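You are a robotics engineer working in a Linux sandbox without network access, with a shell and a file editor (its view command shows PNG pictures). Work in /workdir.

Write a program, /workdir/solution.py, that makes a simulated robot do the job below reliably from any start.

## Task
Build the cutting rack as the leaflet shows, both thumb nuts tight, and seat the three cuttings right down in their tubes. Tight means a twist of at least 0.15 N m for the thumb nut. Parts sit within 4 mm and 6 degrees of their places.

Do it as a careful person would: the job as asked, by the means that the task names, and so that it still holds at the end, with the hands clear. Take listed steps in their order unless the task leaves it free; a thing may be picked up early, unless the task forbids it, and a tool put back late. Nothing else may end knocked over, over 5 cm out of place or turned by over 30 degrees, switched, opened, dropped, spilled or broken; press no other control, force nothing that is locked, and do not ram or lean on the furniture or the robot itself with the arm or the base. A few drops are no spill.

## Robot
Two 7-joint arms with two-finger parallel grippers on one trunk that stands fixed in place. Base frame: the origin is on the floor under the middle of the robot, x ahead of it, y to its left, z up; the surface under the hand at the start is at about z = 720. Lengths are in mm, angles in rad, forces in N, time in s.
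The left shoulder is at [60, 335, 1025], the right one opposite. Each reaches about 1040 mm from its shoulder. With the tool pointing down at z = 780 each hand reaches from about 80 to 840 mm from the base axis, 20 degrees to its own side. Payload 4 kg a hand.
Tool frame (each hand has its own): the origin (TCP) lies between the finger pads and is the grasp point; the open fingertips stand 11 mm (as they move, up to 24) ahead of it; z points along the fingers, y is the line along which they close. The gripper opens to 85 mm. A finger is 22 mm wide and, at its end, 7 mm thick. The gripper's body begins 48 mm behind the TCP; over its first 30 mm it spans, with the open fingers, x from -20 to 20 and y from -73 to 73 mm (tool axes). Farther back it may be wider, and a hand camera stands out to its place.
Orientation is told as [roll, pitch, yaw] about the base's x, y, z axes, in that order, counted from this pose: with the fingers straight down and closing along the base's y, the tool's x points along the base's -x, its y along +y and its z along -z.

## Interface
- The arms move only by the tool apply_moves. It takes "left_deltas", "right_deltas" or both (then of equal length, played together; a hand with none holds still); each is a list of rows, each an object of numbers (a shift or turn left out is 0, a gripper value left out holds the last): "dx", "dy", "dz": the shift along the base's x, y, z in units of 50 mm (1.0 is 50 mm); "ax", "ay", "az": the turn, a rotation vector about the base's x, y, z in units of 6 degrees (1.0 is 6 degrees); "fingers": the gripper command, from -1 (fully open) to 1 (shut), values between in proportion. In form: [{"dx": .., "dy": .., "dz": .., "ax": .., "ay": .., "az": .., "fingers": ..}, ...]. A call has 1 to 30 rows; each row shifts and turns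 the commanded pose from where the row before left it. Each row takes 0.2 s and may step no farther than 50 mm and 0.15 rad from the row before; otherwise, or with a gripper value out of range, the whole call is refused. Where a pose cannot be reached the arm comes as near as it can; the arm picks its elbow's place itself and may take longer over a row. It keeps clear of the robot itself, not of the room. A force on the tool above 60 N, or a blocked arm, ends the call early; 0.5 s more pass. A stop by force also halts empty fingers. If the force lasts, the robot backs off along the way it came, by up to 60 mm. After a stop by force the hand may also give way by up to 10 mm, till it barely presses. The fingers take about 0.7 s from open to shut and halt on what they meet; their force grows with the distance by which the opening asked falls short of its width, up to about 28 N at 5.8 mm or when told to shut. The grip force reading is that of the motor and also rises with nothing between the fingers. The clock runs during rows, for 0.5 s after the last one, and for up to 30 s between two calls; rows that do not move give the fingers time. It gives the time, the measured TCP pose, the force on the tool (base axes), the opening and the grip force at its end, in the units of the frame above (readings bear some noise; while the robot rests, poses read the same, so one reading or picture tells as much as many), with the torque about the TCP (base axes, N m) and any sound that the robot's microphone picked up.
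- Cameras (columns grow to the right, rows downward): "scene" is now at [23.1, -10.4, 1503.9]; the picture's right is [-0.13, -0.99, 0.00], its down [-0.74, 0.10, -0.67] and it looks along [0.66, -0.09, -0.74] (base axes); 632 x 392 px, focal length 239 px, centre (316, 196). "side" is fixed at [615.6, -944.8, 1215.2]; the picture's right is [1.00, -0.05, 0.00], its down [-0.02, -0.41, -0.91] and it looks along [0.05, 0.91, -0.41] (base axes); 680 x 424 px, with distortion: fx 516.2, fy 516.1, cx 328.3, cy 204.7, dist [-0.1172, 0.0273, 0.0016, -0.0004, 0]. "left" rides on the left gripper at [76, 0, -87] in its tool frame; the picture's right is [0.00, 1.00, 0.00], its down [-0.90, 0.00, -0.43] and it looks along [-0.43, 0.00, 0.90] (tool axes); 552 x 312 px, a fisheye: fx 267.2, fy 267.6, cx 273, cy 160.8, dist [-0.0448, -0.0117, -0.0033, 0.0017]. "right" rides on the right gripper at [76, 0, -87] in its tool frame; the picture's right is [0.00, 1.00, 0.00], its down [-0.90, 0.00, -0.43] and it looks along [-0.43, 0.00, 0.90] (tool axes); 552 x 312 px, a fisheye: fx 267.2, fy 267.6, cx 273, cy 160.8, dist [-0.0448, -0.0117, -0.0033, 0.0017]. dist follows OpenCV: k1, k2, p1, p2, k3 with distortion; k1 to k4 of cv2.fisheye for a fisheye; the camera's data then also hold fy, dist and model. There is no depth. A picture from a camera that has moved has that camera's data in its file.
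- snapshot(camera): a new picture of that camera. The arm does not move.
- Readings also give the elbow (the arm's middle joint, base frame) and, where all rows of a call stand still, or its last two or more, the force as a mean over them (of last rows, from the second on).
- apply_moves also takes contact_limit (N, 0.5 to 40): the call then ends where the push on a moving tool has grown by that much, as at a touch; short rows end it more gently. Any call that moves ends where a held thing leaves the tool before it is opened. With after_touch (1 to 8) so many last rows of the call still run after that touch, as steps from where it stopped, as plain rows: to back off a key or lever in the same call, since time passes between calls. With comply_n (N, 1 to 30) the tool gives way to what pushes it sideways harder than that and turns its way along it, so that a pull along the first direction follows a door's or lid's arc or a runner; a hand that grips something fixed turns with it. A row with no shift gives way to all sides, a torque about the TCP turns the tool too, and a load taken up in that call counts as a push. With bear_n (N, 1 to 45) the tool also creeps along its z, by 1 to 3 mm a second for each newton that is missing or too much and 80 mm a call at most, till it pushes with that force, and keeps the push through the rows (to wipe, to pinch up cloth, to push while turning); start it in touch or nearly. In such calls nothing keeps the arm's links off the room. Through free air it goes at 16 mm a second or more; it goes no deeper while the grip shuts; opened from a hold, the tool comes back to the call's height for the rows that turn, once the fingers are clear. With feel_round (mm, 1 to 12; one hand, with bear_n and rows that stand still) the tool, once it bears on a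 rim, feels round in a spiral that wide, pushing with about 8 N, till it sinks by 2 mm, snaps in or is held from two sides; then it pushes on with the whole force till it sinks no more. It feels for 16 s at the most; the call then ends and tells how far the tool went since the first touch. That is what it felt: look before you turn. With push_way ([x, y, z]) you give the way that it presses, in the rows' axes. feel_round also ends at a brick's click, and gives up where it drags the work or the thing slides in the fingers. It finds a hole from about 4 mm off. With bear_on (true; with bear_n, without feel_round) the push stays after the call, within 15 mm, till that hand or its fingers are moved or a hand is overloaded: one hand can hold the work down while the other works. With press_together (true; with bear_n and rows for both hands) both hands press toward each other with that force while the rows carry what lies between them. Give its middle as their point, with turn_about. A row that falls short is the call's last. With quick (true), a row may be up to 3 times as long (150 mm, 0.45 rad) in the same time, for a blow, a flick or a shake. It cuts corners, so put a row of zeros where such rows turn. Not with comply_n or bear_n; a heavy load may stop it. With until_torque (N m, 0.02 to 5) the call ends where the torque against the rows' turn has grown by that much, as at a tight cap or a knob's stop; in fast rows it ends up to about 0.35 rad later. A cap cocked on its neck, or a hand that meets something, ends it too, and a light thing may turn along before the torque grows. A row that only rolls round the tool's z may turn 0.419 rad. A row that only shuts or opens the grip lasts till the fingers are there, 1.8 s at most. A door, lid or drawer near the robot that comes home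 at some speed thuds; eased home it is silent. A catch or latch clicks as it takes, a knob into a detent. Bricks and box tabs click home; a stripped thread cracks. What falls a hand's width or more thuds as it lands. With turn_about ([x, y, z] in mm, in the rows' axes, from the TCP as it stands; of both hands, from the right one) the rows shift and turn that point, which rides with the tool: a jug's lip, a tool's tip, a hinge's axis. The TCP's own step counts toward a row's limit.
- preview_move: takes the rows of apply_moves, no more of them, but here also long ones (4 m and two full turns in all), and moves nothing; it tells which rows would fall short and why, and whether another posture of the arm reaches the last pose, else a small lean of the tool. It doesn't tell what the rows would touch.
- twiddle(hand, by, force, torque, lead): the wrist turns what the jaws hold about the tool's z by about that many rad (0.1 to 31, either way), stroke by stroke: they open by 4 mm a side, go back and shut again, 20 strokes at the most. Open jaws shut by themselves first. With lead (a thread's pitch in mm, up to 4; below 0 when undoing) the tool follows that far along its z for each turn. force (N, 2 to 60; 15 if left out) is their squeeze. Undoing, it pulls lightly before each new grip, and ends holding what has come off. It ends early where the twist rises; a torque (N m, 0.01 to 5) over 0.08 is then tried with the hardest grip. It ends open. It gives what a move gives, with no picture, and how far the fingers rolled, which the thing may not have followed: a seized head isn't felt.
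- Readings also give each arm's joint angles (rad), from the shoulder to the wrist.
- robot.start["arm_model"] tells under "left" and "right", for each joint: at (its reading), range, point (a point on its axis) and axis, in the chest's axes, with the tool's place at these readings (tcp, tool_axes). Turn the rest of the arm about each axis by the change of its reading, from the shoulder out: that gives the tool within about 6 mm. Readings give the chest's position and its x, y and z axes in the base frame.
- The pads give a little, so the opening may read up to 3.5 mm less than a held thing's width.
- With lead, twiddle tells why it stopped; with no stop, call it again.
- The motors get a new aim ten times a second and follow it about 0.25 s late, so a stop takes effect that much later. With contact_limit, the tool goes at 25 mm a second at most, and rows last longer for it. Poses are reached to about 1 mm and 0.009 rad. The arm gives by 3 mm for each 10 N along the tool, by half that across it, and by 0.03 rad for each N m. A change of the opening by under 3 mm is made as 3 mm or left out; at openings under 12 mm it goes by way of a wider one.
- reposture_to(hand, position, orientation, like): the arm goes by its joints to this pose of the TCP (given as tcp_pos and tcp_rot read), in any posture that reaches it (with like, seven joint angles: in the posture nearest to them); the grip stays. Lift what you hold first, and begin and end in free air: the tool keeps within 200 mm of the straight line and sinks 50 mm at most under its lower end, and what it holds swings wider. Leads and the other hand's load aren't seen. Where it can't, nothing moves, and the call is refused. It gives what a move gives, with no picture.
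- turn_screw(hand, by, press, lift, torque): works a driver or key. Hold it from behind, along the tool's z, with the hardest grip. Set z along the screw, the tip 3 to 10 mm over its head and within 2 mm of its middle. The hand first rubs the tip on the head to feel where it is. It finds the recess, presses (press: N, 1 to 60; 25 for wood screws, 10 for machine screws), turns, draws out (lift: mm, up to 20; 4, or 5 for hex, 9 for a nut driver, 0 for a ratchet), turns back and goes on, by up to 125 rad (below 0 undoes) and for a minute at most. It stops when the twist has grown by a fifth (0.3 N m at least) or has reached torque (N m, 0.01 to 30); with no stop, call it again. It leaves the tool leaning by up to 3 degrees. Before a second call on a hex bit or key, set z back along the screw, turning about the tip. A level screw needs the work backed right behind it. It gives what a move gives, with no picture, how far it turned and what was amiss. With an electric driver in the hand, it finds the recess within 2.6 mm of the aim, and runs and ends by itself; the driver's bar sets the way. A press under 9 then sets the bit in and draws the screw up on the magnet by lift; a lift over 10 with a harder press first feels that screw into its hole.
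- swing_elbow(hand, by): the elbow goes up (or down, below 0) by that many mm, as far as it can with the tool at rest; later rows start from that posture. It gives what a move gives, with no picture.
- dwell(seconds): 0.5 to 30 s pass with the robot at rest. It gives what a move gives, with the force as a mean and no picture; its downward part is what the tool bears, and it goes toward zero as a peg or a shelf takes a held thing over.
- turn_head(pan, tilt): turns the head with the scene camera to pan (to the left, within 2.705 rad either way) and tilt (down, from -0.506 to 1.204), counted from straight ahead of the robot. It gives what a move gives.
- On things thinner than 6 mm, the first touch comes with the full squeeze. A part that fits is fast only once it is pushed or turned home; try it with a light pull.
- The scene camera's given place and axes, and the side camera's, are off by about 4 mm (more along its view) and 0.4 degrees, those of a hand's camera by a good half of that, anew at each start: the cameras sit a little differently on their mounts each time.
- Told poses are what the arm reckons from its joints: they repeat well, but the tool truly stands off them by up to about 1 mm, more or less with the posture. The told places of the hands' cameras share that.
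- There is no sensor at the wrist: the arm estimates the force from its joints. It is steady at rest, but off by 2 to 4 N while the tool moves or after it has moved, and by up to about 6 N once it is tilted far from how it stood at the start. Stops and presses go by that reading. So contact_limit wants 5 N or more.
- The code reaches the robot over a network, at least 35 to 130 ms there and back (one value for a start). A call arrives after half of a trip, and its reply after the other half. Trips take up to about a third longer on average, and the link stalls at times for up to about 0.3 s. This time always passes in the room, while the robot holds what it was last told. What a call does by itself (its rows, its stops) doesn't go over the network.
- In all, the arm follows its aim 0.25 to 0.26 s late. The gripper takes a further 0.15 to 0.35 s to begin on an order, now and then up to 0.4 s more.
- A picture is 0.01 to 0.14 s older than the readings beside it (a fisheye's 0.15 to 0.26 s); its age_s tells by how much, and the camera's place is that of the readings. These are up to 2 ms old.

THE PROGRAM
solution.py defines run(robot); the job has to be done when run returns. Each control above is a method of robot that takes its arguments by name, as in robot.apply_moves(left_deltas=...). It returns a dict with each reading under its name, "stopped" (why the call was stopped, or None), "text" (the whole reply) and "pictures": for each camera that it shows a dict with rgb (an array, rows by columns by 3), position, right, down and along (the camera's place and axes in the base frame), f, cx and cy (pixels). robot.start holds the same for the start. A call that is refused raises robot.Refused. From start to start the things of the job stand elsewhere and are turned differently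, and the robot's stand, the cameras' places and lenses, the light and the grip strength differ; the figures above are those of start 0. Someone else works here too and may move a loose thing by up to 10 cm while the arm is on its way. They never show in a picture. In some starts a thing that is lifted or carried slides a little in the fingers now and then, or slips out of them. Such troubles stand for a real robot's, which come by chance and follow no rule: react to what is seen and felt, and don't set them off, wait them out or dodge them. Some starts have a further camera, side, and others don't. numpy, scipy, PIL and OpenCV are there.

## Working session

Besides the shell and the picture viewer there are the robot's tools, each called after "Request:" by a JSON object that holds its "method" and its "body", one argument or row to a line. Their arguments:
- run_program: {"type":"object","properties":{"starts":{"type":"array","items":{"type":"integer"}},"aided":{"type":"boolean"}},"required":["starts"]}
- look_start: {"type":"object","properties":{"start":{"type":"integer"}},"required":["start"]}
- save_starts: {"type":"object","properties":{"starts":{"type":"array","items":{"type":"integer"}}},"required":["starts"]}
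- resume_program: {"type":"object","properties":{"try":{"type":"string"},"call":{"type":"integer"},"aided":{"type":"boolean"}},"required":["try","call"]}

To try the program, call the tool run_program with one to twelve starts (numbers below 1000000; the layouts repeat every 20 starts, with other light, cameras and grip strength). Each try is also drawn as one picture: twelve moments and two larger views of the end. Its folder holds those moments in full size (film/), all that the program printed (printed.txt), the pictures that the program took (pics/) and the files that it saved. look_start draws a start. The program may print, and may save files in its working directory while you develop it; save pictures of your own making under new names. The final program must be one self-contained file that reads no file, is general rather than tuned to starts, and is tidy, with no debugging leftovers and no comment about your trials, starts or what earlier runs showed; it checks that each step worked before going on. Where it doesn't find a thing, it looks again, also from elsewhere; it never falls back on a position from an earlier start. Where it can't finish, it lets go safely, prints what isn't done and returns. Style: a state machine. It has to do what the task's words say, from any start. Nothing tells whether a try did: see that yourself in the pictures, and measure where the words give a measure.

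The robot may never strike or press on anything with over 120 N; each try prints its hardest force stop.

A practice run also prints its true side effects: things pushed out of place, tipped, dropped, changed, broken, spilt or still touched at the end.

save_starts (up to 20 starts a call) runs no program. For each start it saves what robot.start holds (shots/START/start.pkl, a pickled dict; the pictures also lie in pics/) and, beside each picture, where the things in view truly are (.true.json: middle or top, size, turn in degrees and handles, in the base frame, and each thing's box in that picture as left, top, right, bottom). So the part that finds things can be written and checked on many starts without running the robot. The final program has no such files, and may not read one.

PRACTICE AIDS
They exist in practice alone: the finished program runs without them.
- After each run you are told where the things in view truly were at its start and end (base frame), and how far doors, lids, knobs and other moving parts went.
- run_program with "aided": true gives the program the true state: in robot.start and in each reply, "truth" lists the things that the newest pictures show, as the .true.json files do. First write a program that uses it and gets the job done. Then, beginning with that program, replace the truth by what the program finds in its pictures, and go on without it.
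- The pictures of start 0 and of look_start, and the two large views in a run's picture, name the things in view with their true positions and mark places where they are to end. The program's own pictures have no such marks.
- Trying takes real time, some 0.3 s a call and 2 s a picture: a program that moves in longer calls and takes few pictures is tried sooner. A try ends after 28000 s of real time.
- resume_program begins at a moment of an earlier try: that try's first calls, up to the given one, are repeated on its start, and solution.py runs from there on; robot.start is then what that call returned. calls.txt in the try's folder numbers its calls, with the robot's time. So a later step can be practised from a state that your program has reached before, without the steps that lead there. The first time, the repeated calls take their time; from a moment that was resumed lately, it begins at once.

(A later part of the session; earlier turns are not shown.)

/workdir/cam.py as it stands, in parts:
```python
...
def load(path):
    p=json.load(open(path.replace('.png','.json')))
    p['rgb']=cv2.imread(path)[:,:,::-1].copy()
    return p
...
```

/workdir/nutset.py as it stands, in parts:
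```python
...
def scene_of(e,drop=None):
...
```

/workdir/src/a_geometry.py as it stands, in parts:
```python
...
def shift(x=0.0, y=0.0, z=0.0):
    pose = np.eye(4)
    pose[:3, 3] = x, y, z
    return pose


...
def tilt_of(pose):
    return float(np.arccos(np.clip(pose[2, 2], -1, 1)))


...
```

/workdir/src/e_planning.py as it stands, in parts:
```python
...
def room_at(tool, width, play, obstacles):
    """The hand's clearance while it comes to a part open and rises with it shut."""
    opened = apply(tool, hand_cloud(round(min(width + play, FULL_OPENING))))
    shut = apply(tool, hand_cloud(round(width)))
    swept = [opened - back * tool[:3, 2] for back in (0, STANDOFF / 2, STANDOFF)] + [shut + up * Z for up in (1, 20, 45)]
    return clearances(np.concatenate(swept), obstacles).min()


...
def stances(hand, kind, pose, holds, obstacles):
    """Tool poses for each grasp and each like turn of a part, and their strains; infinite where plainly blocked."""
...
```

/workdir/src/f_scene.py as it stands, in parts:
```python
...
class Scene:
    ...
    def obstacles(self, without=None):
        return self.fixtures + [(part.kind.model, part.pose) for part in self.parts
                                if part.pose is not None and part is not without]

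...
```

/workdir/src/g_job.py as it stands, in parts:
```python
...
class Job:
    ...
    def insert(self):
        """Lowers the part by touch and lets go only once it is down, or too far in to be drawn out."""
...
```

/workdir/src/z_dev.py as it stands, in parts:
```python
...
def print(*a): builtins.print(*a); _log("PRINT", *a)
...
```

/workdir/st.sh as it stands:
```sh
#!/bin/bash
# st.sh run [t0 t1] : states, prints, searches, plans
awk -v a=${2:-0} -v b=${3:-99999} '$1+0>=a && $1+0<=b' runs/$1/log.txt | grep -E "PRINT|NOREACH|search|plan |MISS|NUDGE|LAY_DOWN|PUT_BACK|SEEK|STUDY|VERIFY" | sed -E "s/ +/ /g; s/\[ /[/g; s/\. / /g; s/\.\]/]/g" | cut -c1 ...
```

Request:
{"method": "run_program", "body": {
  "starts": [22,23,25,26,27,29,31,32],
  "aided": true
}}

```text
start 22: the program ran to its end; ended at 1929 s after 591 calls; force stops 0; side effects: none; picture: runs/030_start22/film.png
truly, at the start (base frame, mm): rack upright middle [703.0, 235.0, 777.0], turned -90.0 degrees; rack upright middle [703.0, 160.0, 777.0], turned -90.0 degrees; tube rail middle [848.0, -75.0, 749.0], turned -90.0 degrees; rooting tube middle [698.0, -290.0, 778.0], turned -90.0 degrees; rooting tube middle [698.0, -359.0, 778.0], turned -90.0 degrees; rooting tube middle [698.0, -428.0, 778.0], turned -90.0 degrees; ivy cutting middle [612.0, -362.0, 779.0], turned -90.0 degrees; nerve plant cutting middle [613.0, -432.0, 775.0], turned -90.0 degrees; peperomia cutting middle [615.0, -295.0, 780.0], turned -90.0 degrees; thumb nut middle [608.0, 235.0, 739.0], turned -90.0 degrees; thumb nut middle [608.0, 160.0, 739.0], turned -90.0 degrees; plant guide card middle [525.0, -881.0, 829.0], turned -158.0 degrees; plastic beaker middle [379.0, -944.0, 801.0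], turned -180.0 degrees; clip jar lid middle [475.0, -965.0, 879.0], turned to 220.0 degrees (shut 0.0, open 220.0); marble pebble middle [320.0, -953.0, 768.0], turned 7.0 degrees; plant guide card middle [107.0, -883.0, 829.0], turned -174.0 degrees
truly, at the end (base frame, mm): rack upright middle [717.0, 14.0, 783.0], turned -91.0 degrees; rack upright middle [718.0, -165.0, 783.0], turned -91.0 degrees; tube rail middle [717.0, -76.0, 815.0], turned -89.0 degrees; rooting tube middle [717.0, -30.0, 793.0], turned -76.0 degrees; rooting tube middle [716.0, -76.0, 793.0], turned -60.0 degrees; rooting tube middle [718.0, -122.0, 793.0], turned -61.0 degrees; ivy cutting middle [613.0, -362.0, 779.0], turned -90.0 degrees; nerve plant cutting middle [613.0, -432.0, 775.0], turned -90.0 degrees; peperomia cutting middle [615.0, -295.0, 780.0], turned -90.0 degrees; thumb nut middle [717.0, 14.0, 827.0], turned -126.0 degrees; thumb nut middle [718.0, -165.0, 827.0], turned -129.0 degrees
truly, parts that move: clip jar lid turns from 0 (shut) to 220 (open) degrees: 220 at the start, 220 to 220 on the way, 220 at the end
green cutting: there is no room to take hold of the part
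green cutting: there is no room to take hold of the part
green cutting: there is no room to take hold of the part
green cutting: there is no room to take hold of the part
green cutting: there is no room to take hold of the part
green cutting: there is no room to take hold of the part
green cutting: there is no room to take hold of the part
green cutting: there is no room to take hold of the part
green cutting: there is no room to take hold of the part
green cutting: there is no room to take hold of the part
green cutting: there is no room to take hold of the part
green cutting: there is no room to take hold of the part
Not done: green cutting, pink cutting, yellow cutting.

start 23: the program ran to its end; ended at 892 s after 302 calls; force stops 0; side effects: none; picture: runs/030_start23/film.png
truly, at the start (base frame, mm): rack upright middle [703.0, 235.0, 777.0], turned -90.0 degrees; rack upright middle [703.0, 160.0, 777.0], turned -90.0 degrees; tube rail middle [848.0, -75.0, 749.0], turned -90.0 degrees; rooting tube middle [698.0, -290.0, 778.0], turned -90.0 degrees; rooting tube middle [698.0, -359.0, 778.0], turned -90.0 degrees; rooting tube middle [698.0, -428.0, 778.0], turned -90.0 degrees; ivy cutting middle [612.0, -363.0, 779.0], turned -90.0 degrees; nerve plant cutting middle [613.0, -432.0, 775.0], turned -90.0 degrees; peperomia cutting middle [615.0, -296.0, 780.0], turned -90.0 degrees; thumb nut middle [608.0, 235.0, 739.0], turned -90.0 degrees; thumb nut middle [608.0, 160.0, 739.0], turned -90.0 degrees; cutting rack base middle [718.0, -75.0, 742.0], turned -90.0 degrees; cutting rack board middle [728.0, -75.0, 749.0], turned -90.0 degrees
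truly, at the end (base frame, mm): rack upright middle [718.0, 14.0, 783.0], turned -92.0 degrees; rack upright middle [718.0, -166.0, 783.0], turned -91.0 degrees; tube rail middle [718.0, -77.0, 815.0], turned -90.0 degrees; rooting tube middle [718.0, -31.0, 793.0], turned -60.0 degrees; rooting tube middle [717.0, -76.0, 793.0], turned -61.0 degrees; rooting tube middle [719.0, -122.0, 793.0], turned -61.0 degrees; ivy cutting middle [717.0, -29.0, 839.0], turned -90.0 degrees; nerve plant cutting middle [717.0, -76.0, 835.0], turned -78.0 degrees; peperomia cutting middle [720.0, -122.0, 840.0], turned -64.0 degrees; thumb nut middle [718.0, 14.0, 827.0], turned -128.0 degrees; thumb nut middle [718.0, -166.0, 827.0], turned -127.0 degrees
The rack is built, both nuts are tight and the cuttings are seated.

start 25: the program ran to its end; ended at 1065 s after 375 calls; force stops 0; side effects: none; picture: runs/030_start25/film.png
truly, at the start (base frame, mm): rack upright middle [703.0, 235.0, 777.0], turned -90.0 degrees; rack upright middle [703.0, 160.0, 777.0], turned -90.0 degrees; tube rail middle [848.0, -75.0, 749.0], turned -90.0 degrees; rooting tube middle [698.0, -290.0, 778.0], turned -90.0 degrees; rooting tube middle [698.0, -359.0, 778.0], turned -90.0 degrees; rooting tube middle [698.0, -428.0, 778.0], turned -90.0 degrees; ivy cutting middle [612.0, -363.0, 779.0], turned -90.0 degrees; nerve plant cutting middle [613.0, -432.0, 775.0], turned -90.0 degrees; peperomia cutting middle [615.0, -296.0, 780.0], turned -90.0 degrees; thumb nut middle [608.0, 235.0, 739.0], turned -90.0 degrees; thumb nut middle [608.0, 160.0, 739.0], turned -90.0 degrees; cutting rack base middle [718.0, -75.0, 742.0], turned -90.0 degrees; cutting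 rack board middle [728.0, -75.0, 749.0], turned -90.0 degrees
truly, at the end (base frame, mm): rack upright middle [718.0, 15.0, 783.0], turned -91.0 degrees; rack upright middle [718.0, -165.0, 783.0], turned -92.0 degrees; tube rail middle [718.0, -76.0, 815.0], turned -90.0 degrees; rooting tube middle [717.0, -29.0, 793.0], turned -75.0 degrees; rooting tube middle [717.0, -76.0, 793.0], turned -60.0 degrees; rooting tube middle [718.0, -122.0, 793.0], turned -60.0 degrees; ivy cutting middle [716.0, -28.0, 839.0], turned -90.0 degrees; nerve plant cutting middle [717.0, -75.0, 835.0], turned -82.0 degrees; peperomia cutting middle [615.0, -295.0, 780.0], turned -91.0 degrees; thumb nut middle [718.0, 15.0, 827.0], turned -133.0 degrees; thumb nut middle [718.0, -165.0, 827.0], turned -134.0 degrees
yellow cutting: the fingers shut at 33.1 mm
yellow cutting: the arm fell short
yellow cutting: the arm fell short
yellow cutting: the arm fell short
yellow cutting: the arm fell short
yellow cutting: the arm fell short
yellow cutting: the arm fell short
yellow cutting: the arm fell short
yellow cutting: the arm fell short
yellow cutting: the arm fell short
yellow cutting: the arm fell short
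yellow cutting: the arm fell short
Not done: yellow cutting.

start 26: the program ran to its end; ended at 1729 s after 385 calls; force stops 0; side effects: none; picture: runs/030_start26/film.png
truly, at the start (base frame, mm): rack upright middle [703.0, 235.0, 777.0], turned -90.0 degrees; rack upright middle [703.0, 160.0, 777.0], turned -90.0 degrees; tube rail middle [848.0, -75.0, 749.0], turned -90.0 degrees; rooting tube middle [698.0, -290.0, 778.0], turned -90.0 degrees; rooting tube middle [698.0, -359.0, 778.0], turned -90.0 degrees; rooting tube middle [698.0, -428.0, 778.0], turned -90.0 degrees; ivy cutting middle [612.0, -363.0, 779.0], turned -90.0 degrees; nerve plant cutting middle [613.0, -432.0, 775.0], turned -90.0 degrees; peperomia cutting middle [615.0, -296.0, 780.0], turned -90.0 degrees; thumb nut middle [608.0, 235.0, 739.0], turned -90.0 degrees; thumb nut middle [608.0, 160.0, 739.0], turned -90.0 degrees; cutting rack base middle [718.0, -75.0, 742.0], turned -90.0 degrees; cutting rack board middle [728.0, -75.0, 749.0], turned -90.0 degrees
truly, at the end (base frame, mm): rack upright middle [718.0, 15.0, 783.0], turned -92.0 degrees; rack upright middle [717.0, -165.0, 783.0], turned -92.0 degrees; tube rail middle [718.0, -76.0, 815.0], turned -90.0 degrees; rooting tube middle [582.0, 97.0, 744.0], turned -70.0 degrees; rooting tube middle [698.0, -359.0, 778.0], turned -90.0 degrees; rooting tube middle [698.0, -428.0, 778.0], turned -90.0 degrees; ivy cutting middle [612.0, -363.0, 779.0], turned -90.0 degrees; nerve plant cutting middle [612.0, -432.0, 775.0], turned -90.0 degrees; peperomia cutting middle [615.0, -295.0, 780.0], turned -90.0 degrees; thumb nut middle [718.0, 15.0, 827.0], turned -133.0 degrees; thumb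 nut middle [717.0, -165.0, 827.0], turned -135.0 degrees
right thumb nut: the nut does not get tight
left thumb nut: the nut does not get tight
left tube: the part is not where it was seen
left tube: a closer look does not show the part
left tube: a closer look does not show the part
left tube: the part does not go in
left tube: the part is not where it was seen
left tube: the part lies a little differently
left tube: the part lies a little differently
left tube: there is no room to take hold of the part
left tube: the part lies a little differently
left tube: the part lies a little differently
left tube: there is no room to take hold of the part
Not done: left tube, middle tube, right tube, green cutting, pink cutting, yellow cutting.

start 27: the program ran to its end; ended at 1116 s after 375 calls; force stops 0; side effects: none; picture: runs/030_start27/film.png
truly, at the start (base frame, mm): rack upright middle [703.0, 235.0, 777.0], turned -90.0 degrees; rack upright middle [703.0, 160.0, 777.0], turned -90.0 degrees; tube rail middle [848.0, -75.0, 749.0], turned -90.0 degrees; rooting tube middle [698.0, -290.0, 778.0], turned -90.0 degrees; rooting tube middle [698.0, -359.0, 778.0], turned -90.0 degrees; rooting tube middle [698.0, -428.0, 778.0], turned -90.0 degrees; ivy cutting middle [612.0, -362.0, 779.0], turned -90.0 degrees; nerve plant cutting middle [613.0, -432.0, 775.0], turned -90.0 degrees; peperomia cutting middle [615.0, -295.0, 780.0], turned -90.0 degrees; thumb nut middle [608.0, 235.0, 739.0], turned -90.0 degrees; thumb nut middle [608.0, 160.0, 739.0], turned -90.0 degrees; cutting rack base middle [718.0, -75.0, 742.0], turned -90.0 degrees; cutting rack board middle [728.0, -75.0, 749.0], turned -90.0 degrees
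truly, at the end (base frame, mm): rack upright middle [718.0, 15.0, 783.0], turned -91.0 degrees; rack upright middle [719.0, -165.0, 783.0], turned -91.0 degrees; tube rail middle [718.0, -75.0, 815.0], turned -89.0 degrees; rooting tube middle [718.0, -30.0, 793.0], turned -61.0 degrees; rooting tube middle [719.0, -74.0, 793.0], turned -52.0 degrees; rooting tube middle [719.0, -121.0, 793.0], turned -75.0 degrees; ivy cutting middle [718.0, -29.0, 839.0], turned -90.0 degrees; nerve plant cutting middle [719.0, -74.0, 835.0], turned -82.0 degrees; peperomia cutting middle [722.0, -121.0, 840.0], turned -65.0 degrees; thumb nut middle [718.0, 15.0, 827.0], turned -128.0 degrees; thumb nut middle [719.0, -165.0, 827.0], turned -81.0 degrees
rail: the part slipped out of the fingers
right thumb nut: the part lies a little differently
right thumb nut: there is no room to take hold of the part
The rack is built, both nuts are tight and the cuttings are seated.

start 29: the program ran to its end; ended at 926 s after 300 calls; force stops 0; side effects: none; picture: runs/030_start29/film.png
truly, at the start (base frame, mm): rack upright middle [703.0, 235.0, 777.0], turned -90.0 degrees; rack upright middle [703.0, 160.0, 777.0], turned -90.0 degrees; tube rail middle [848.0, -75.0, 749.0], turned -90.0 degrees; rooting tube middle [698.0, -290.0, 778.0], turned -90.0 degrees; rooting tube middle [698.0, -359.0, 778.0], turned -90.0 degrees; rooting tube middle [698.0, -428.0, 778.0], turned -90.0 degrees; ivy cutting middle [612.0, -363.0, 779.0], turned -90.0 degrees; nerve plant cutting middle [613.0, -432.0, 775.0], turned -90.0 degrees; peperomia cutting middle [615.0, -296.0, 780.0], turned -90.0 degrees; thumb nut middle [608.0, 235.0, 739.0], turned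 -90.0 degrees; thumb nut middle [608.0, 160.0, 739.0], turned -90.0 degrees; cutting rack base middle [718.0, -75.0, 742.0], turned -90.0 degrees; cutting rack board middle [728.0, -75.0, 749.0], turned -90.0 degrees
truly, at the end (base frame, mm): rack upright middle [718.0, 14.0, 783.0], turned -91.0 degrees; rack upright middle [719.0, -166.0, 783.0], turned -90.0 degrees; tube rail middle [718.0, -77.0, 815.0], turned -89.0 degrees; rooting tube middle [718.0, -30.0, 793.0], turned -75.0 degrees; rooting tube middle [717.0, -76.0, 793.0], turned -59.0 degrees; rooting tube middle [719.0, -122.0, 793.0], turned -55.0 degrees; ivy cutting middle [717.0, -29.0, 839.0], turned -77.0 degrees; nerve plant cutting middle [717.0, -74.0, 835.0], turned -83.0 degrees; peperomia cutting middle [720.0, -122.0, 840.0], turned -63.0 degrees; thumb nut middle [718.0, 14.0, 827.0], turned -129.0 degrees; thumb nut middle [719.0, -166.0, 827.0], turned -146.0 degrees
The rack is built, both nuts are tight and the cuttings are seated.

start 31: the program ran to its end; ended at 899 s after 294 calls; force stops 0; side effects: none; picture: runs/030_start31/film.png
truly, at the start (base frame, mm): rack upright middle [703.0, 235.0, 777.0], turned -90.0 degrees; rack upright middle [703.0, 160.0, 777.0], turned -90.0 degrees; tube rail middle [848.0, -75.0, 749.0], turned -90.0 degrees; rooting tube middle [698.0, -290.0, 778.0], turned -90.0 degrees; rooting tube middle [698.0, -359.0, 778.0], turned -90.0 degrees; rooting tube middle [698.0, -428.0, 778.0], turned -90.0 degrees; ivy cutting middle [612.0, -363.0, 779.0], turned -90.0 degrees; nerve plant cutting middle [613.0, -432.0, 775.0], turned -90.0 degrees; peperomia cutting middle [615.0, -296.0, 780.0], turned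 -90.0 degrees; thumb nut middle [608.0, 235.0, 739.0], turned -90.0 degrees; thumb nut middle [608.0, 160.0, 739.0], turned -90.0 degrees; cutting rack base middle [718.0, -75.0, 742.0], turned -90.0 degrees
truly, at the end (base frame, mm): rack upright middle [717.0, 14.0, 783.0], turned -91.0 degrees; rack upright middle [717.0, -166.0, 783.0], turned -91.0 degrees; tube rail middle [717.0, -76.0, 815.0], turned -90.0 degrees; rooting tube middle [718.0, -31.0, 793.0], turned -75.0 degrees; rooting tube middle [717.0, -76.0, 793.0], turned -58.0 degrees; rooting tube middle [718.0, -122.0, 793.0], turned -55.0 degrees; ivy cutting middle [717.0, -29.0, 839.0], turned -91.0 degrees; nerve plant cutting middle [715.0, -76.0, 835.0], turned -24.0 degrees; peperomia cutting middle [721.0, -122.0, 840.0], turned -92.0 degrees; thumb nut middle [717.0, 14.0, 827.0], turned -137.0 degrees; thumb nut middle [717.0, -166.0, 827.0], turned -115.0 degrees
left tube: the part does not sit in its place
The rack is built, both nuts are tight and the cuttings are seated.

start 32: the program ran to its end; ended at 1009 s after 372 calls; force stops 0; side effects: none; picture: runs/030_start32/film.png
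truly, at the start (base frame, mm): rack upright middle [703.0, 235.0, 777.0], turned -90.0 degrees; rack upright middle [703.0, 160.0, 777.0], turned -90.0 degrees; tube rail middle [848.0, -75.0, 749.0], turned -90.0 degrees; rooting tube middle [698.0, -290.0, 778.0], turned -90.0 degrees; rooting tube middle [698.0, -359.0, 778.0], turned -90.0 degrees; rooting tube middle [698.0, -428.0, 778.0], turned -90.0 degrees; ivy cutting middle [612.0, -363.0, 779.0], turned -90.0 degrees; nerve plant cutting middle [613.0, -432.0, 775.0], turned -90.0 degrees; peperomia cutting middle [615.0, -296.0, 780.0], turned -90.0 degrees; thumb nut middle [608.0, 235.0, 739.0], turned -90.0 degrees; thumb nut middle [608.0, 160.0, 739.0], turned -90.0 degrees; cutting rack base middle [718.0, -75.0, 742.0], turned -90.0 degrees; cutting rack board middle [728.0, -75.0, 749.0], turned -90.0 degrees
truly, at the end (base frame, mm): rack upright middle [717.0, 15.0, 783.0], turned -91.0 degrees; rack upright middle [718.0, -165.0, 783.0], turned -91.0 degrees; tube rail middle [717.0, -76.0, 815.0], turned -90.0 degrees; rooting tube middle [717.0, -30.0, 793.0], turned -75.0 degrees; rooting tube middle [716.0, -76.0, 793.0], turned -60.0 degrees; rooting tube middle [718.0, -122.0, 793.0], turned -98.0 degrees; ivy cutting middle [716.0, -29.0, 839.0], turned -94.0 degrees; nerve plant cutting middle [613.0, -432.0, 775.0], turned -90.0 degrees; peperomia cutting middle [615.0, -295.0, 780.0], turned -90.0 degrees; thumb nut middle [717.0, 15.0, 827.0], turned -141.0 degrees; thumb nut middle [718.0, -165.0, 827.0], turned -120.0 degrees
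left thumb nut: the part lies a little differently
left thumb nut: there is no room to take hold of the part
pink cutting: the arm fell short
pink cutting: the arm fell short
pink cutting: the arm fell short
pink cutting: the arm fell short
pink cutting: the arm fell short
pink cutting: the arm fell short
pink cutting: the arm fell short
pink cutting: the arm fell short
pink cutting: the arm fell short
pink cutting: the arm fell short
pink cutting: the arm fell short
pink cutting: the arm fell short
Not done: pink cutting, yellow cutting.
```

```bash
cd /workdir; cat lg.sh; ./st.sh 030_start22 | grep -A14 -m1 -B6 "NOREACH" | cut -c1-330; echo; grep -n -m3 "green cutting" runs/030_start22/log.txt
```

```text
#!/bin/bash
# lg.sh run t0 t1 : compact log
awk -v a=$2 -v b=$3 '$1+0>=a && $1+0<=b' runs/$1/log.txt | grep -v " look " | sed -E "s/apply_m//; s/\{'contact_limit': ([0-9.]+)\}/L\1/; s/\{'bear_n.*\} ->/FEEL ->/; s/twiddle.*->/twiddle/; s/stopped in row ([0-9]+) \([a-z]+ hand\)/STOP\1/; s/ +/ /g; s/\[ /[/g; s/the (right|left) tool went since the first touch/WENT/" | cut -c1-${W:-165}
 759.2 VERIFY right tube
 759.2 NUDGE green cutting
 799.8 PRINT green cutting: there is no room to take hold of the part
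 799.8 SEEK green cutting
 819.1 search green cutting 3 16.7s 0.62 [614 -364 781] t0; 0.24 [612 -389 758] t109; 0.23 [619 -400 782] t59; 0.13 [623 -444 743] t82 TRUE [613.0, -362.0, 779.0] err [1 -2.1 2.1] yaw -90.0 tilt 0
 819.1 STUDY green cutting
 842.6 NOREACH r [514 -364.1 831.1] right hand would fall short: row 2 (row 2: joint 4 at its end (1 is at the shoulder); short by 41.0 mm and 0.175 rad; no clear posture reaches the last pose from here; it does with the tool turn
 847.0 NOREACH r [514 -364.1 831.1] right hand would fall short: row 3 (row 3: joint 4 at its end (1 is at the shoulder); short by 58.0 mm and 0.401 rad; no clear posture reaches the last pose from here; it does with the tool turn
 850.6 MISS [-20.5 -8.4 53.1] [-7.8 20.4 6 ]
 853.4 search green cutting 3 18.3s 0.55 [613 -363 780] t1; 0.15 [623 -314 761] t51; 0.14 [627 -405 758] t109 TRUE [613.0, -362.0, 779.0] err [0.1 -1.3 1.5] yaw -90.0 tilt 0
 853.4 NUDGE green cutting
 894.7 PRINT green cutting: there is no room to take hold of the part
 894.7 SEEK green cutting
 919.0 search green cutting 3 16.9s 0.58 [613 -364 782] t1; 0.27 [592 -446 760] t51; 0.19 [601 -375 758] t109; 0.10 [582 -440 742] t73 TRUE [613.0, -362.0, 779.0] err [0.2 -2.3 2.6] yaw -90.0 tilt 0
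 919.0 STUDY green cutting
 943.7 NOREACH r [513.2 -364.3 831.6] right hand would fall short: row 2 (row 2: joint 4 at its end (1 is at the shoulder); short by 42.0 mm and 0.175 rad; no clear posture reaches the last pose from here; it does with the tool tu
 948.2 NOREACH r [513.2 -364.3 831.6] right hand would fall short: row 3 (row 3: joint 4 at its end (1 is at the shoulder); short by 59.0 mm and 0.401 rad; no clear posture reaches the last pose from here; it does with the tool tu
 951.9 MISS [-19.9 -8.6 54 ] [-8 19.9 5.8]
 954.9 search green cutting 3 18.8s 0.58 [613 -363 781] t1; 0.15 [623 -314 761] t52; 0.13 [627 -405 758] t109 TRUE [613.0, -362.0, 779.0] err [0.1 -1.4 1.6] yaw -90.0 tilt 0
 954.9 NUDGE green cutting
 996.6 PRINT green cutting: there is no room to take hold of the part

24:  32.4       search green cutting 1 0.5s 0.50 [ 614 -363  781] t0; 0.17 [ 614 -409  780] t0 TRUE [612.0, -362.0, 779.0] err [ 1.7 -0.8  2. ] yaw -90.0 tilt 0
32:  55.9        ['green cutting', 'pink cutting', 'yellow cutting']
365: 759.2 PLAN_MOVE green cutting
```

```bash
cd /workdir && t=$(grep -m1 "arm fell short" runs/030_start32/log.txt | awk '{print int($1)}'); awk -v a=$((t-25)) -v b=$((t+25)) '$1+0>=a && $1+0<=b' runs/030_start32/log.txt | sed -E "s/ +/ /g" | cut -c1-260
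```

```text
 881.1 l apply_m 22 {'contact_limit': 9.0} -> [701. -26.5 850.4] f[ 97 -25 -3] y2.89 j[ 0.6 -0.2 2.8 1.5 -2.9] w24.5 F [4.6, -0.7, 3.2] 
 881.1 look 52 
 881.1 fit green cutting 0.79 [718.7 -31.2 838.2] moved [ 0.6 -0.2 -0.4] [-0.1 -0. -0. ] tilt 0.6 TRUE [717.0, -29.0, 839.0] err [ 1.7 -2.2 0.7] yaw -94.0 tilt 0
 881.1 fit green cutting 0.72 [719.4 -31.5 837.4] moved [ 1.4 -0.5 -1.2] [-0.2 0.2 -0. ] tilt 0.6 TRUE [717.0, -29.0, 839.0] err [ 2.4 -2.5 -0.1] yaw -94.0 tilt 0
 882.9 l apply_m 1 -> [701. -26.5 850.4] f[ 97 -25 -3] y2.89 j[ 0.6 -0.2 2.8 1.5 -2.9] w53.3 F [4.9, -1.1, -1.3] 
 884.3 l apply_m 4 -> [656.2 -14.8 848.1] f[ 97 -26 -3] y2.89 j[ 0.6 -0.2 2.8 1.6 -3. ] w53.3 F [4.2, -0.5, -3.0] 
 884.3 MISS [-1.3 0.3 -3.5] [ 0.1 0.5 -0.2]
 884.3 VERIFY green cutting
 884.3 look 53 
 884.3 fit rack 0.81 [716.7 -74.7 751.8] moved [-2.5 1.9 0.7] [ 0. -0.1 0.5] tilt 0.1 
 884.3 fit green cutting 0.82 [716.3 -30.2 838.9] moved [-0. -1.4 0. ] [0.2 0. 0. ] tilt 0.3 TRUE [716.0, -29.0, 839.0] err [ 0.3 -1.2 1.4] yaw -94.0 tilt 0
 884.3 fit green cutting 0.82 [716.6 -30.3 838.7] moved [ 0.3 -1.5 -0.1] [ 0.1 0. -0.1] tilt 0.2 TRUE [716.0, -29.0, 839.0] err [ 0.6 -1.3 1.2] yaw -94.0 tilt 0
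 884.3 fit green cutting 0.82 [717.8 -30.7 838.1] moved [-0.9 0.6 -0.1] [ 0.4 -0.1 -0. ] tilt 0.4 TRUE [716.0, -29.0, 839.0] err [ 1.8 -1.7 0.6] yaw -94.0 tilt 0
 884.3 fit green cutting 0.83 [716.9 -30.4 838.5] moved [-1.7 0.9 0.3] [ 0.8 0. -0.1] tilt 0.4 TRUE [716.0, -29.0, 839.0] err [ 0.9 -1.4 1. ] yaw -94.0 tilt 0
 884.3 PLAN_MOVE pink cutting
 884.3 plan right 2.05 [ 596.4 -435.4 792.7] [100. 0. -2.] [702. -76.6 851.5] [100. -0. -2.] w 25 goal [719.3 -76.7 838.2] ruled out [0, 0]
 884.3 APPROACH pink cutting
 890.9 l apply_m 23 -> [ 450.6 388.8 1000.7] f[ 0 0 -100] y2.60 j[ 0.4 0.7 2.9 -1.2 -2.2] w53.3 F [1.4, -0.2, 0.3] 
 901.8 l repostu 0 {'position': [450.0, 390.0, 1000.0], 'orientation': [0.0, 0.0, 2.6]} -> [ 450. 389.8 1000.3] f[ 0 0 -100] y2.60 j[-0.9 -1. 0.4 1.2 0.3] w53.3 F [2.4, 1.2, -1.1] 
 903.0 r apply_m 1 -> [ 450.1 -390.1 1000.2] f[ 0 0 -100] y-2.60 j[-0.9 -1. 0.4 1.2 0.3] w53.6 F [0.3, 0.3, 1.0] 
 903.0 NOREACH r [ 551.4 -435.4 793.7] right hand would fall short: row 3, 4 (row 3: joint 4 at its end (1 is at the shoulder); short by 48.0 mm and 0.332 rad; another posture of the arm reaches the last pose)
 906.3 r apply_m 18 -> [ 506.5 -415.2 886.3] f[ 75 0 -66] y-2.90 j[-0.8 -0.5 0.1 -0.7 0.5] w53.6 F [1.2, 1.1, 2.6] right hand out of reach, approached as far as the arm can: row 10 (row 10: joint 4 at its end (1 is at the sho
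 906.3 MISS [-44.9 20.2 92.6] [-13.2 39.8 5.2]
 906.3 PRINT pink cutting: the arm fell short
 906.3 PLAN_MOVE pink cutting
 906.3 NOREACH r [ 596.4 -435.4 792.7] [702. -76.6 851.5] right hand would fall short: row 1, 2, 3, 4, 5, 6 (row 1: joint 4 at its end (1 is at the shoulder); short by 63.0 mm and 0.349 rad; another posture of the arm reaches the last pose)
 910.2 r apply_m 12 -> [ 449.2 -389.9 999.8] f[ 0 0 -100] y-2.60 j[-0.7 -0.7 0.2 1.2 0.5] w53.6 F [1.2, 0.7, 1.0] 
 911.7 r repostu 0 {'position': [450.0, -390.0, 1000.0], 'orientation': [0.0, 0.0, -2.6]} -> [ 449.7 -390.4 1000.2] f[ 0 0 -100] y-2.60 j[-0.8 -1. 0.4 1.2 0.3] w53.6 F [1.5, 2.0, 0.8] 
 911.7 plan right 2.05 [ 596.4 -435.4 792.7] [100. 0. -2.] [702. -76.6 851.5] [100. -0. -2.] w 25 goal [719.3 -76.7 838.2] ruled out [1, 0]
 911.7 APPROACH pink cutting
 911.7 NOREACH r [ 551.4 -435.4 793.7] right hand would fall short: row 3, 4 (row 3: joint 4 at its end (1 is at the shoulder); short by 48.0 mm and 0.332 rad; another posture of the arm reaches the last pose)
 915.0 r apply_m 18 -> [ 505.5 -414.4 887.2] f[ 75 0 -66] y-2.89 j[-0.7 -0.4 0.2 -0.7 0.5] w53.6 F [1.6, 1.9, 3.3] right hand out of reach, approached as far as the arm can: row 10 (row 10: joint 4 at its end (1 is at the sho
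 915.0 MISS [-45.9 21. 93.5] [-13.7 40. 5.2]
 915.0 PRINT pink cutting: the arm fell short
 915.0 PLAN_MOVE pink cutting
 915.0 NOREACH r [ 596.4 -435.4 792.7] [702. -76.6 851.5] right hand would fall short: row 1, 2, 3, 4, 5, 6 (row 1: joint 4 at its end (1 is at the shoulder); short by 64.0 mm and 0.349 rad; another posture of the arm reaches the last pose)
 918.8 r apply_m 11 -> [ 450.5 -390. 1000.1] f[ 0 0 -100] y-2.60 j[-0.7 -0.7 0.2 1.2 0.5] w53.6 F [1.1, -0.7, 1.7] 
 920.3 r repostu 0 {'position': [450.0, -390.0, 1000.0], 'orientation': [0.0, 0.0, -2.6]} -> [ 450.2 -390. 999.6] f[ 0 0 -100] y-2.60 j[-0.9 -1. 0.4 1.2 0.3] w53.6 F [0.7, 1.2, -0.1] 
 920.3 plan right 2.05 [ 596.4 -435.4 792.7] [100. 0. -2.] [702. -76.6 851.5] [100. -0. -2.] w 25 goal [719.3 -76.7 838.2] ruled out [2, 0]
 920.3 APPROACH pink cutting
 920.3 NOREACH r [ 551.4 -435.4 793.7] right hand would fall short: row 3, 4 (row 3: joint 4 at its end (1 is at the shoulder); short by 48.0 mm and 0.332 rad; another posture of the arm reaches the last pose)
 923.9 r apply_m 18 -> [ 504.9 -414.9 887. ] f[ 75 0 -66] y-2.90 j[-0.8 -0.5 0.1 -0.6 0.6] w53.6 F [1.4, 1.2, 1.5] right hand out of reach, approached as far as the arm can: row 10 (row 10: joint 4 at its end (1 is at the sho
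 923.9 MISS [-46.5 20.5 93.3] [-13.3 39.9 5.2]
 923.9 PRINT pink cutting: the arm fell short
 923.9 PLAN_MOVE pink cutting
 923.9 NOREACH r [ 596.4 -435.4 792.7] [702. -76.6 851.5] right hand would fall short: row 1, 2, 3, 4, 5, 6 (row 1: joint 4 at its end (1 is at the shoulder); short by 64.0 mm and 0.349 rad; another posture of the arm reaches the last pose)
 927.8 r apply_m 12 -> [ 451.1 -389.7 1001.1] f[ 0 0 -100] y-2.60 j[-0.6 -0.6 0.2 1.2 0.5] w53.6 F [2.1, 2.3, 1.8] 
 929.5 r repostu 0 {'position': [450.0, -390.0, 1000.0], 'orientation': [0.0, 0.0, -2.6]} -> [ 450.1 -390.3 1000. ] f[ 0 0 -100] y-2.60 j[-0.9 -1. 0.4 1.2 0.3] w53.6 F [0.9, 1.7, -0.5] 
 929.5 plan right 2.05 [ 596.4 -435.4 792.7] [100. 0. -2.] [702. -76.6 851.5] [100. -0. -2.] w 25 goal [719.3 -76.7 838.2] ruled out [3, 0]
 929.5 APPROACH pink cutting
 929.5 NOREACH r [ 551.4 -435.4 793.7] right hand would fall short: row 3, 4 (row 3: joint 4 at its end (1 is at the shoulder); short by 48.0 mm and 0.332 rad; another posture of the arm reaches the last pose)
```

```bash
cd /workdir && python3 - <<'E'
import pickle,glob,numpy as np
np.set_printoptions(precision=3,suppress=True)
s=pickle.load(open(sorted(glob.glob('shots/*/start.pkl'))[0],'rb'))
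for h in ('right',):
    m=s['arm_model'][h]
    print(m.keys() if isinstance(m,dict) else type(m))
    for k,v in m.items():
        if k=='joints':
            for j in v: print(j)
        else: print(k,v)
E
for r in 22 23 25 27 29 31 32; do echo == $r; grep -E "plan (right|left)" runs/030_start$r/log.txt | tail -n +9 | head -5 | sed -E "s/ +/ /g" | cut -c1-150; done; grep -h -E "plan (right|left)" runs/025_start8/log.txt | tail -3 | sed -E "s/ +/ /g" | cut -c1-150
```

```text
dict_keys(['at', 'range', 'point', 'axis', 'slides', 'tcp', 'tool_axes'])
at [-0.60493, 0.68574, -1.09293, 1.46869, 0.61331, 1.35734, 2.61764]
range [[-3.05433, 3.05433], [-2.19911, 2.19911], [-3.05433, 3.05433], [0.03491, 2.53073], [-3.05433, 3.05433], [-2.04204, 2.04204], [-3.05433, 3.05433]]
point [[60.0, -330.0, -128.4], [56.9, -334.4, 0.0], [162.9, -415.4, 162.8], [270.5, -486.3, 329.2], [445.1, -379.6, 288.9], [534.7, -327.7, 266.5], [534.8, -327.5, 99.1]]
axis [[0.0, 0.0, 1.0], [0.5687, 0.8226, 0.0], [-0.5208, 0.3601, -0.774], [-0.3037, 0.7692, 0.5622], [-0.8467, -0.4885, 0.2109], [-0.4998, 0.8661, -0.0005], [-0.0011, -0.0001, 1.0]]
slides [False, False, False, False, False, False, False]
tcp [534.9, -327.5, -43.0]
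tool_axes [[-1.0, 0.0006, -0.0011], [0.0006, 1.0, 0.0001], [0.0011, 0.0001, -1.0]]
== 22
== 23
 786.1 plan right 1.49 [ 597. -368.4 794.3] [ 96. 26. -14.] [702.5 -33. 854.7] [ 96. 26. -12.] w 25 goal [719. -28.5 839.6] ruled out [0, 0]
 817.9 plan right 1.48 [ 596.5 -428.3 791.8] [100. 0. -2.] [702.3 -79. 853. ] [97. 26. -2.] w 25 goal [719. -74.5 839.6] ruled out [0, 0]
 843.4 plan right 1.39 [ 597.4 -290.2 794.6] [ 96. -26. -13.] [ 702.5 -125. 854.7] [ 96. 26. -12.] w 25 goal [ 719.1 -120.5 839.6] ruled out [0, 0]
== 25
 803.5 plan right 1.64 [ 597.3 -368.2 794.6] [ 96. 26. -12.] [702.5 -33.9 854.2] [ 96. 26. -12.] w 25 goal [719.1 -29.4 839.2] ruled out [0, 0]
 831.6 plan right 1.54 [ 596.9 -434. 792.4] [100. -0. -2.] [702.4 -79.9 852.5] [97. 26. -2.] w 25 goal [719.1 -75.4 839.2] ruled out [0, 0]
 858.8 plan right 1.53 [ 598.1 -290.8 794.8] [ 96. -26. -12.] [ 702.5 -125.9 854.2] [ 96. 26. -12.] w 25 goal [ 719.1 -121.4 839.2] ruled out [0, 0]
 963.0 plan right 1.69 [ 596.2 -299.6 792.4] [96. 27. -2.] [ 702.4 -125.9 852.5] [97. 26. -2.] w 25 goal [ 719.1 -121.4 839.2] ruled out [0, 0]
 973.4 plan right 1.69 [ 596.2 -299.6 792.4] [96. 27. -2.] [ 702.4 -125.9 852.5] [97. 26. -2.] w 25 goal [ 719.1 -121.4 839.2] ruled out [1, 0]
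== 27
 927.0 plan right 0.05 [ 691.2 -359.3 832.7] [ 50. -1. -87.] [711.5 -78.3 848.2] [ 42. 24. -88.] w 24 goal [718.1 -74.5 747.3] ruled out [0, 0]
 955.5 plan right 0.07 [ 691. -427.8 833.4] [ 46. 1. -89.] [ 710.7 -122.5 848.2] [ 46. 12. -88.] w 24 goal [ 718. -120.5 747.3] ruled out [0, 0]
1002.8 plan right 1.38 [ 596. -368.1 794.2] [ 96. 26. -13.] [701.5 -32.9 854.4] [ 96. 26. -12.] w 25 goal [718.1 -28.5 839.3] ruled out [0, 0]
1031.2 plan right 1.31 [ 595.2 -426.9 792. ] [100. -0. -2.] [701.4 -79. 852.6] [97. 26. -2.] w 25 goal [718.1 -74.5 839.3] ruled out [0, 0]
1064.0 plan right 1.39 [ 596.4 -290.9 794.2] [ 96. -26. -12.] [ 701.4 -124.9 854.4] [ 96. 26. -12.] w 25 goal [ 718. -120.5 839.3] ruled out [0, 1]
== 29
 822.0 plan right 1.83 [ 597.4 -368. 794.8] [ 96. 26. -12.] [703.6 -37.8 854.7] [ 86. 50. -12.] w 25 goal [718.5 -29.2 839.6] ruled out [0, 0]
 850.8 plan right 1.55 [ 596.5 -433.5 792.6] [100. 0. -2.] [701.7 -79.7 853. ] [97. 26. -2.] w 25 goal [718.4 -75.2 839.6] ruled out [0, 0]
 878.6 plan right 1.27 [ 596.9 -291.8 794.6] [ 96. -26. -12.] [ 701.8 -125.7 854.7] [ 96. 26. -12.] w 25 goal [ 718.4 -121.2 839.6] ruled out [0, 0]
== 31
 751.3 plan right 0.07 [ 692. -430.2 831.3] [ 51. -1. -86.] [ 712.8 -124.1 847.4] [ 41. 24. -88.] w 24 goal [ 719.4 -120.3 746.4] ruled out [0, 0]
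 786.3 plan right 1.77 [ 597.2 -367.9 793.6] [ 96. 26. -12.] [702.7 -32.7 853.5] [ 96. 26. -12.] w 25 goal [719.2 -28.3 838.4] ruled out [0, 0]
 820.9 plan right 1.93 [ 598.7 -424.2 794.1] [ 86. -50. -12.] [704.5 -82.9 853.5] [ 86. 50. -12.] w 25 goal [719.3 -74.3 838.4] ruled out [0, 0]
 848.2 plan right 1.48 [ 597.2 -299.4 792. ] [96. 26. -2.] [ 702.7 -124.8 851.8] [97. 26. -2.] w 25 goal [ 719.4 -120.3 838.4] ruled out [0, 0]
== 32
 764.8 plan right 0.05 [ 690.7 -361.6 832.3] [ 51. -2. -86.] [712.7 -80.5 847.1] [ 42. 24. -88.] w 24 goal [719.3 -76.7 746.2] ruled out [0, 0]
 792.6 plan right 0.11 [ 690.8 -429.3 834.1] [ 46. -0. -89.] [ 711.5 -122.7 847.1] [ 48. -0. -88.] w 24 goal [ 719.2 -122.7 746.2] ruled out [0, 0]
 821.3 plan left 2.25 [ 597.2 -360.6 794. ] [ 96. -25. -7.] [702.7 -26.2 852.4] [ 96. -26. -7.] w 25 goal [719.4 -30.7 838.2] ruled out [0, 0]
 861.9 plan left 2.59 [ 597.1 -360.3 792.7] [ 97. -25. -7.] [702.7 -26.2 852.4] [ 96. -26. -7.] w 25 goal [719.4 -30.7 838.2] ruled out [0, 0]
 884.3 plan right 2.05 [ 596.4 -435.4 792.7] [100. 0. -2.] [702. -76.6 851.5] [100. -0. -2.] w 25 goal [719.3 -76.7 838.2] ruled out [0, 0]
 671.4 plan right 0.05 [ 690.7 -291.8 832.9] [ 46. 12. -88.] [711.7 -32.2 847.2] [ 42. 24. -88.] ruled out [0, 0]
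 728.4 plan right 0.06 [ 690.4 -358.6 832.9] [ 48. -2. -88.] [711.7 -78.2 847.2] [ 42. 24. -88.] ruled out [0, 0]
 800.4 plan right 0.05 [ 694.1 -358.9 853.1] [ 50. -2. -87.] [711.7 -78.2 847.2] [ 42. 24. -88.] ruled out [0, 0]
```

```bash
cd /workdir && sed -n 1,34p runs/030_start22/log.txt | grep -E "search|look" | sed -E "s/ +/ /g" | cut -c1-220
```

```text
 0.0 look 0 mount 0.85
 8.6 look 1 mount 0.91
 19.1 look 2 mount 0.85
 22.9 look 3 mount 0.85
 32.4 look 4 mount 0.91
 32.4 search base 1 5.7s 0.68 [718 -75 741] t1; 0.18 [ 568 -615 742] t1 TRUE [718.0, -75.0, 742.0] err [-0.1 0.5 -1.3] yaw -90.0 tilt 0
 32.4 search upright 1 2.0s 0.70 [703 236 776] t1; 0.70 [703 161 776] t0; 0.18 [698 196 777] t0 TRUE [703.0, 235.0, 777.0] err [-0.3 1. -0.8] yaw -90.0 tilt 0
 32.4 search upright 1 1.4s 0.65 [703 161 776] t0 TRUE [703.0, 160.0, 777.0] err [-0.3 0.8 -1. ] yaw -90.0 tilt 0
 32.4 search rail 1 4.1s 0.74 [848 -74 748] t0; 0.08 [ 684 -109 749] t0 TRUE [848.0, -75.0, 749.0] err [ 0.1 0.6 -1.5] yaw -90.0 tilt 0
 32.4 search thumb nut 1 0.8s 0.68 [608 161 738] t0; 0.58 [607 236 738] t0; 0.24 [ 607 -387 740] t0; 0.19 [ 605 -357 740] t0 TRUE [608.0, 160.0, 739.0] err [-0.5 0.8 -0.9] yaw -90.0 tilt 0
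 32.4 search thumb nut 1 1.2s 0.58 [607 236 738] t0; 0.24 [ 607 -387 740] t0; 0.19 [ 605 -357 740] t0; 0.14 [ 610 -313 739] t0 TRUE [608.0, 235.0, 739.0] err [-1.1 1.3 -1. ] yaw -90.0 tilt 0
 32.4 search tube 1 2.0s 0.42 [ 700 -429 778] t1; 0.41 [ 700 -360 778] t2; 0.36 [ 696 -291 779] t1; 0.28 [ 705 -450 778] t1 TRUE [698.0, -428.0, 778.0] err [ 1.6 -0.9 -0.4] yaw -90.0 tilt 0
 32.4 search tube 1 2.4s 0.35 [ 696 -291 779] t2; 0.34 [ 700 -360 778] t2; 0.20 [ 705 -311 778] t1; 0.19 [ 705 -381 777] t1 TRUE [698.0, -290.0, 778.0] err [-1.7 -1.2 0.9] yaw -90.0 tilt 0
 32.4 search tube 1 0.7s 0.33 [ 700 -360 778] t2; 0.17 [ 704 -381 777] t1; 0.14 [ 721 -428 779] t1; 0.07 [ 727 -376 779] t0 TRUE [698.0, -359.0, 778.0] err [ 2.5 -0.6 0.4] yaw -90.0 tilt 0
 32.4 search green cutting 1 0.5s 0.50 [ 614 -363 781] t0; 0.17 [ 614 -409 780] t0 TRUE [612.0, -362.0, 779.0] err [ 1.7 -0.8 2. ] yaw -90.0 tilt 0
 32.4 search pink cutting 1 0.4s 0.49 [ 611 -428 780] t0; 0.32 [ 612 -460 780] t0 TRUE [613.0, -432.0, 775.0] err [-1.8 4.3 4.8] yaw -90.0 tilt 0
 32.4 search yellow cutting 1 0.6s 0.40 [ 613 -296 780] t0; 0.28 [ 616 -329 780] t1; 0.00 [ 614 -363 781] t0 TRUE [615.0, -295.0, 780.0] err [-1.6 -1. 0.3] yaw -90.0 tilt 0
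 55.9 look 5 mount 0.85
```

```bash
cd /workdir && cat /tmp/tp2.py | head -20; cat /tmp/ls.py; python3 /tmp/ls.py 030_start22 2>/dev/null | head -70 | tail -25
```

```text
import sys,time; sys.path.insert(0,'/workdir')
from nutset import *
class Rb:
    start=pickle.load(open('/workdir/shots/0/start.pkl','rb'))
hands=[Hand(Rb,'right'),Hand(Rb,'left')]
def show(p): return None if p is None else f"{p.hand.name} cost {p.cost:.2f} w{p.grasp.width} pick {p.pick[:3,3].round()} f{(p.pick[:3,2]*100).round()} place {p.place[:3,3].round()} f{(p.place[:3,2]*100).round()}"
def plan(s,kind,pose,seat):
    obs=s.obstacles(); t=time.time(); spot=s.free_spots(None)
    p=plan_transfer(hands,kind,kind.holds,pose,seat,obs); print('   direct',show(p),f'{time.time()-t:.1f}s')
    p=plan_laying(hands,kind,pose,spot,seat,obs); print('   laying',np.array(spot)[:,:2].ravel(),show(p),f'{time.time()-t:.1f}s')
    n=plan_nudge(hands,kind,pose,spot[0],obs); print('   nudge',n and (n[0].name,n[1][:3,3].round(),n[1][:3,2].round(2),n[2].round()),f'{time.time()-t:.1f}s')
if __name__=='__main__':
  for run,ids,k,seat in (('025_start11',(11,12,13),'upright',(0,90,0)),('025_start6',(11,12,13),'upright',(0,90,0)),('025_start5',(11,12,13),'upright',(0,90,0)),('025_start3',(21,22,23),'rail',(0,0,58))):
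    vs=[W(run,i) for i in ids]; e=vs[0].e; s=scene_of(e); kind=KINDS[k]; t=time.time()
    pose=s.find_fallen(kind,vs,np.array([720,50,740.]),np.inf,[],.15)
    print(run,f'{time.time()-t:.0f}s',cmp(e,kind,pose)); plan(s,kind,pose,s.base@shift(*seat))
  e=R('025_start7')[46]; s=scene_of(e)
  for rest in NUT.rests+NUT.props:
    print('nut',np.degrees(tilt_of(rest))); plan(s,NUT,shift(680,100,732)@turn(1.0*Z)@rest,s.base@shift(0,90,74))
  e=R('025_start2')[34]; s=scene_of(e); [setattr(p,'pose',None) for p in s.parts if p.kind is TUBE]
import sys; sys.path.insert(0,'/workdir')
from nutset import *
for run in sys.argv[1:]:
    r=R(run); print(run,' '.join(f"{i}{e['tag'][:2]}" for i,e in enumerate(r)))
030_start22 0ge 1ge 2su 3su 4su 5re 6ap 7al 8in 9ve 10ap 11al 12in 13ve 14ap 15al 16in 17ve 18ap 19al 20in 21ve 22fa 23ap 24al 25in 26ve 27fa 28ap 29al 30in 31ve 32ap 33al 34in 35ve 36ap 37al 38in 39ve 40se 41se 42se 43st 44st 45st 46se 47se 48se 49se 50st 51st 52st 53se 54se 55se 56se 57st 58st 59st 60se 61se 62se 63st 64st 65st 66se 67se 68se 69se 70st 71st 72st 73se 74se 75se 76se 77st 78st 79st 80se 81se 82se 83st 84st 85st 86se 87se 88se 89se 90st 91st 92st 93se 94se 95se 96se 97st 98st 99st 100se 101se 102se 103st 104st 105st 106se 107se 108se 109se 110st 111st 112st
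```

```bash
cd /workdir && cat > /tmp/c1.py <<'E'
import sys; sys.path.insert(0,'/tmp')
from tp2 import *
e=R('030_start22')[39]; s=scene_of(e)
for p in s.parts[-3:]: print(p.kind.name,p.pose[:3,3],np.degrees(tilt_of(p.pose)))
for m,T in s.fixtures[-3:]: print(T[:3,3])
part=s.parts[-3]; kind=part.kind; obs=s.obstacles(part); seat=s.base@shift(0,46,87)
print('base',s.base[:3,3], [ (p.kind.name[:4],p.pose[:3,3]) for p in s.parts[5:8]])
for h in hands:
  for nm,pose in (('pick',part.pose),('place',seat)):
    tools,strain=stances(h,kind,pose,kind.holds,obs)
    ok=np.argwhere(np.isfinite(strain))
    rooms=[room_at(tools[i,j],25,9,obs) for i,j in ok]
    print(h.name,nm,len(ok),np.round(sorted(rooms)[::-1][:8],1))
E
python3 /tmp/c1.py
```

```text
green cutting [ 613.74 -362.82  779.53] 0.38658902231479975
pink cutting [ 611.18 -427.67  778.25] 0.4787872664414912
yellow cutting [ 613.42 -296.02  778.78] 0.21920819233248248
[ 613.74 -362.82  732.53]
[ 611.18 -427.67  731.25]
[ 613.42 -296.02  731.78]
base [718.04 -74.48 750.66] [('tube', array([ 717.7 , -121.93,  746.64])), ('tube', array([716.65, -30.07, 748.24])), ('tube', array([716.58, -76.23, 749.05]))]
right pick 58 [ 1.9  1.8  1.7  1.7  1.6 -3.2 -3.3 -4.1]
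right place 85 [0.4 0.4 0.3 0.3 0.3 0.3 0.3 0.3]
left pick 30 [ 1.8  1.7  1.7  1.6  1.6 -3.2 -3.3 -4.1]
left place 75 [0.4 0.4 0.4 0.4 0.4 0.4 0.4 0.4]
```

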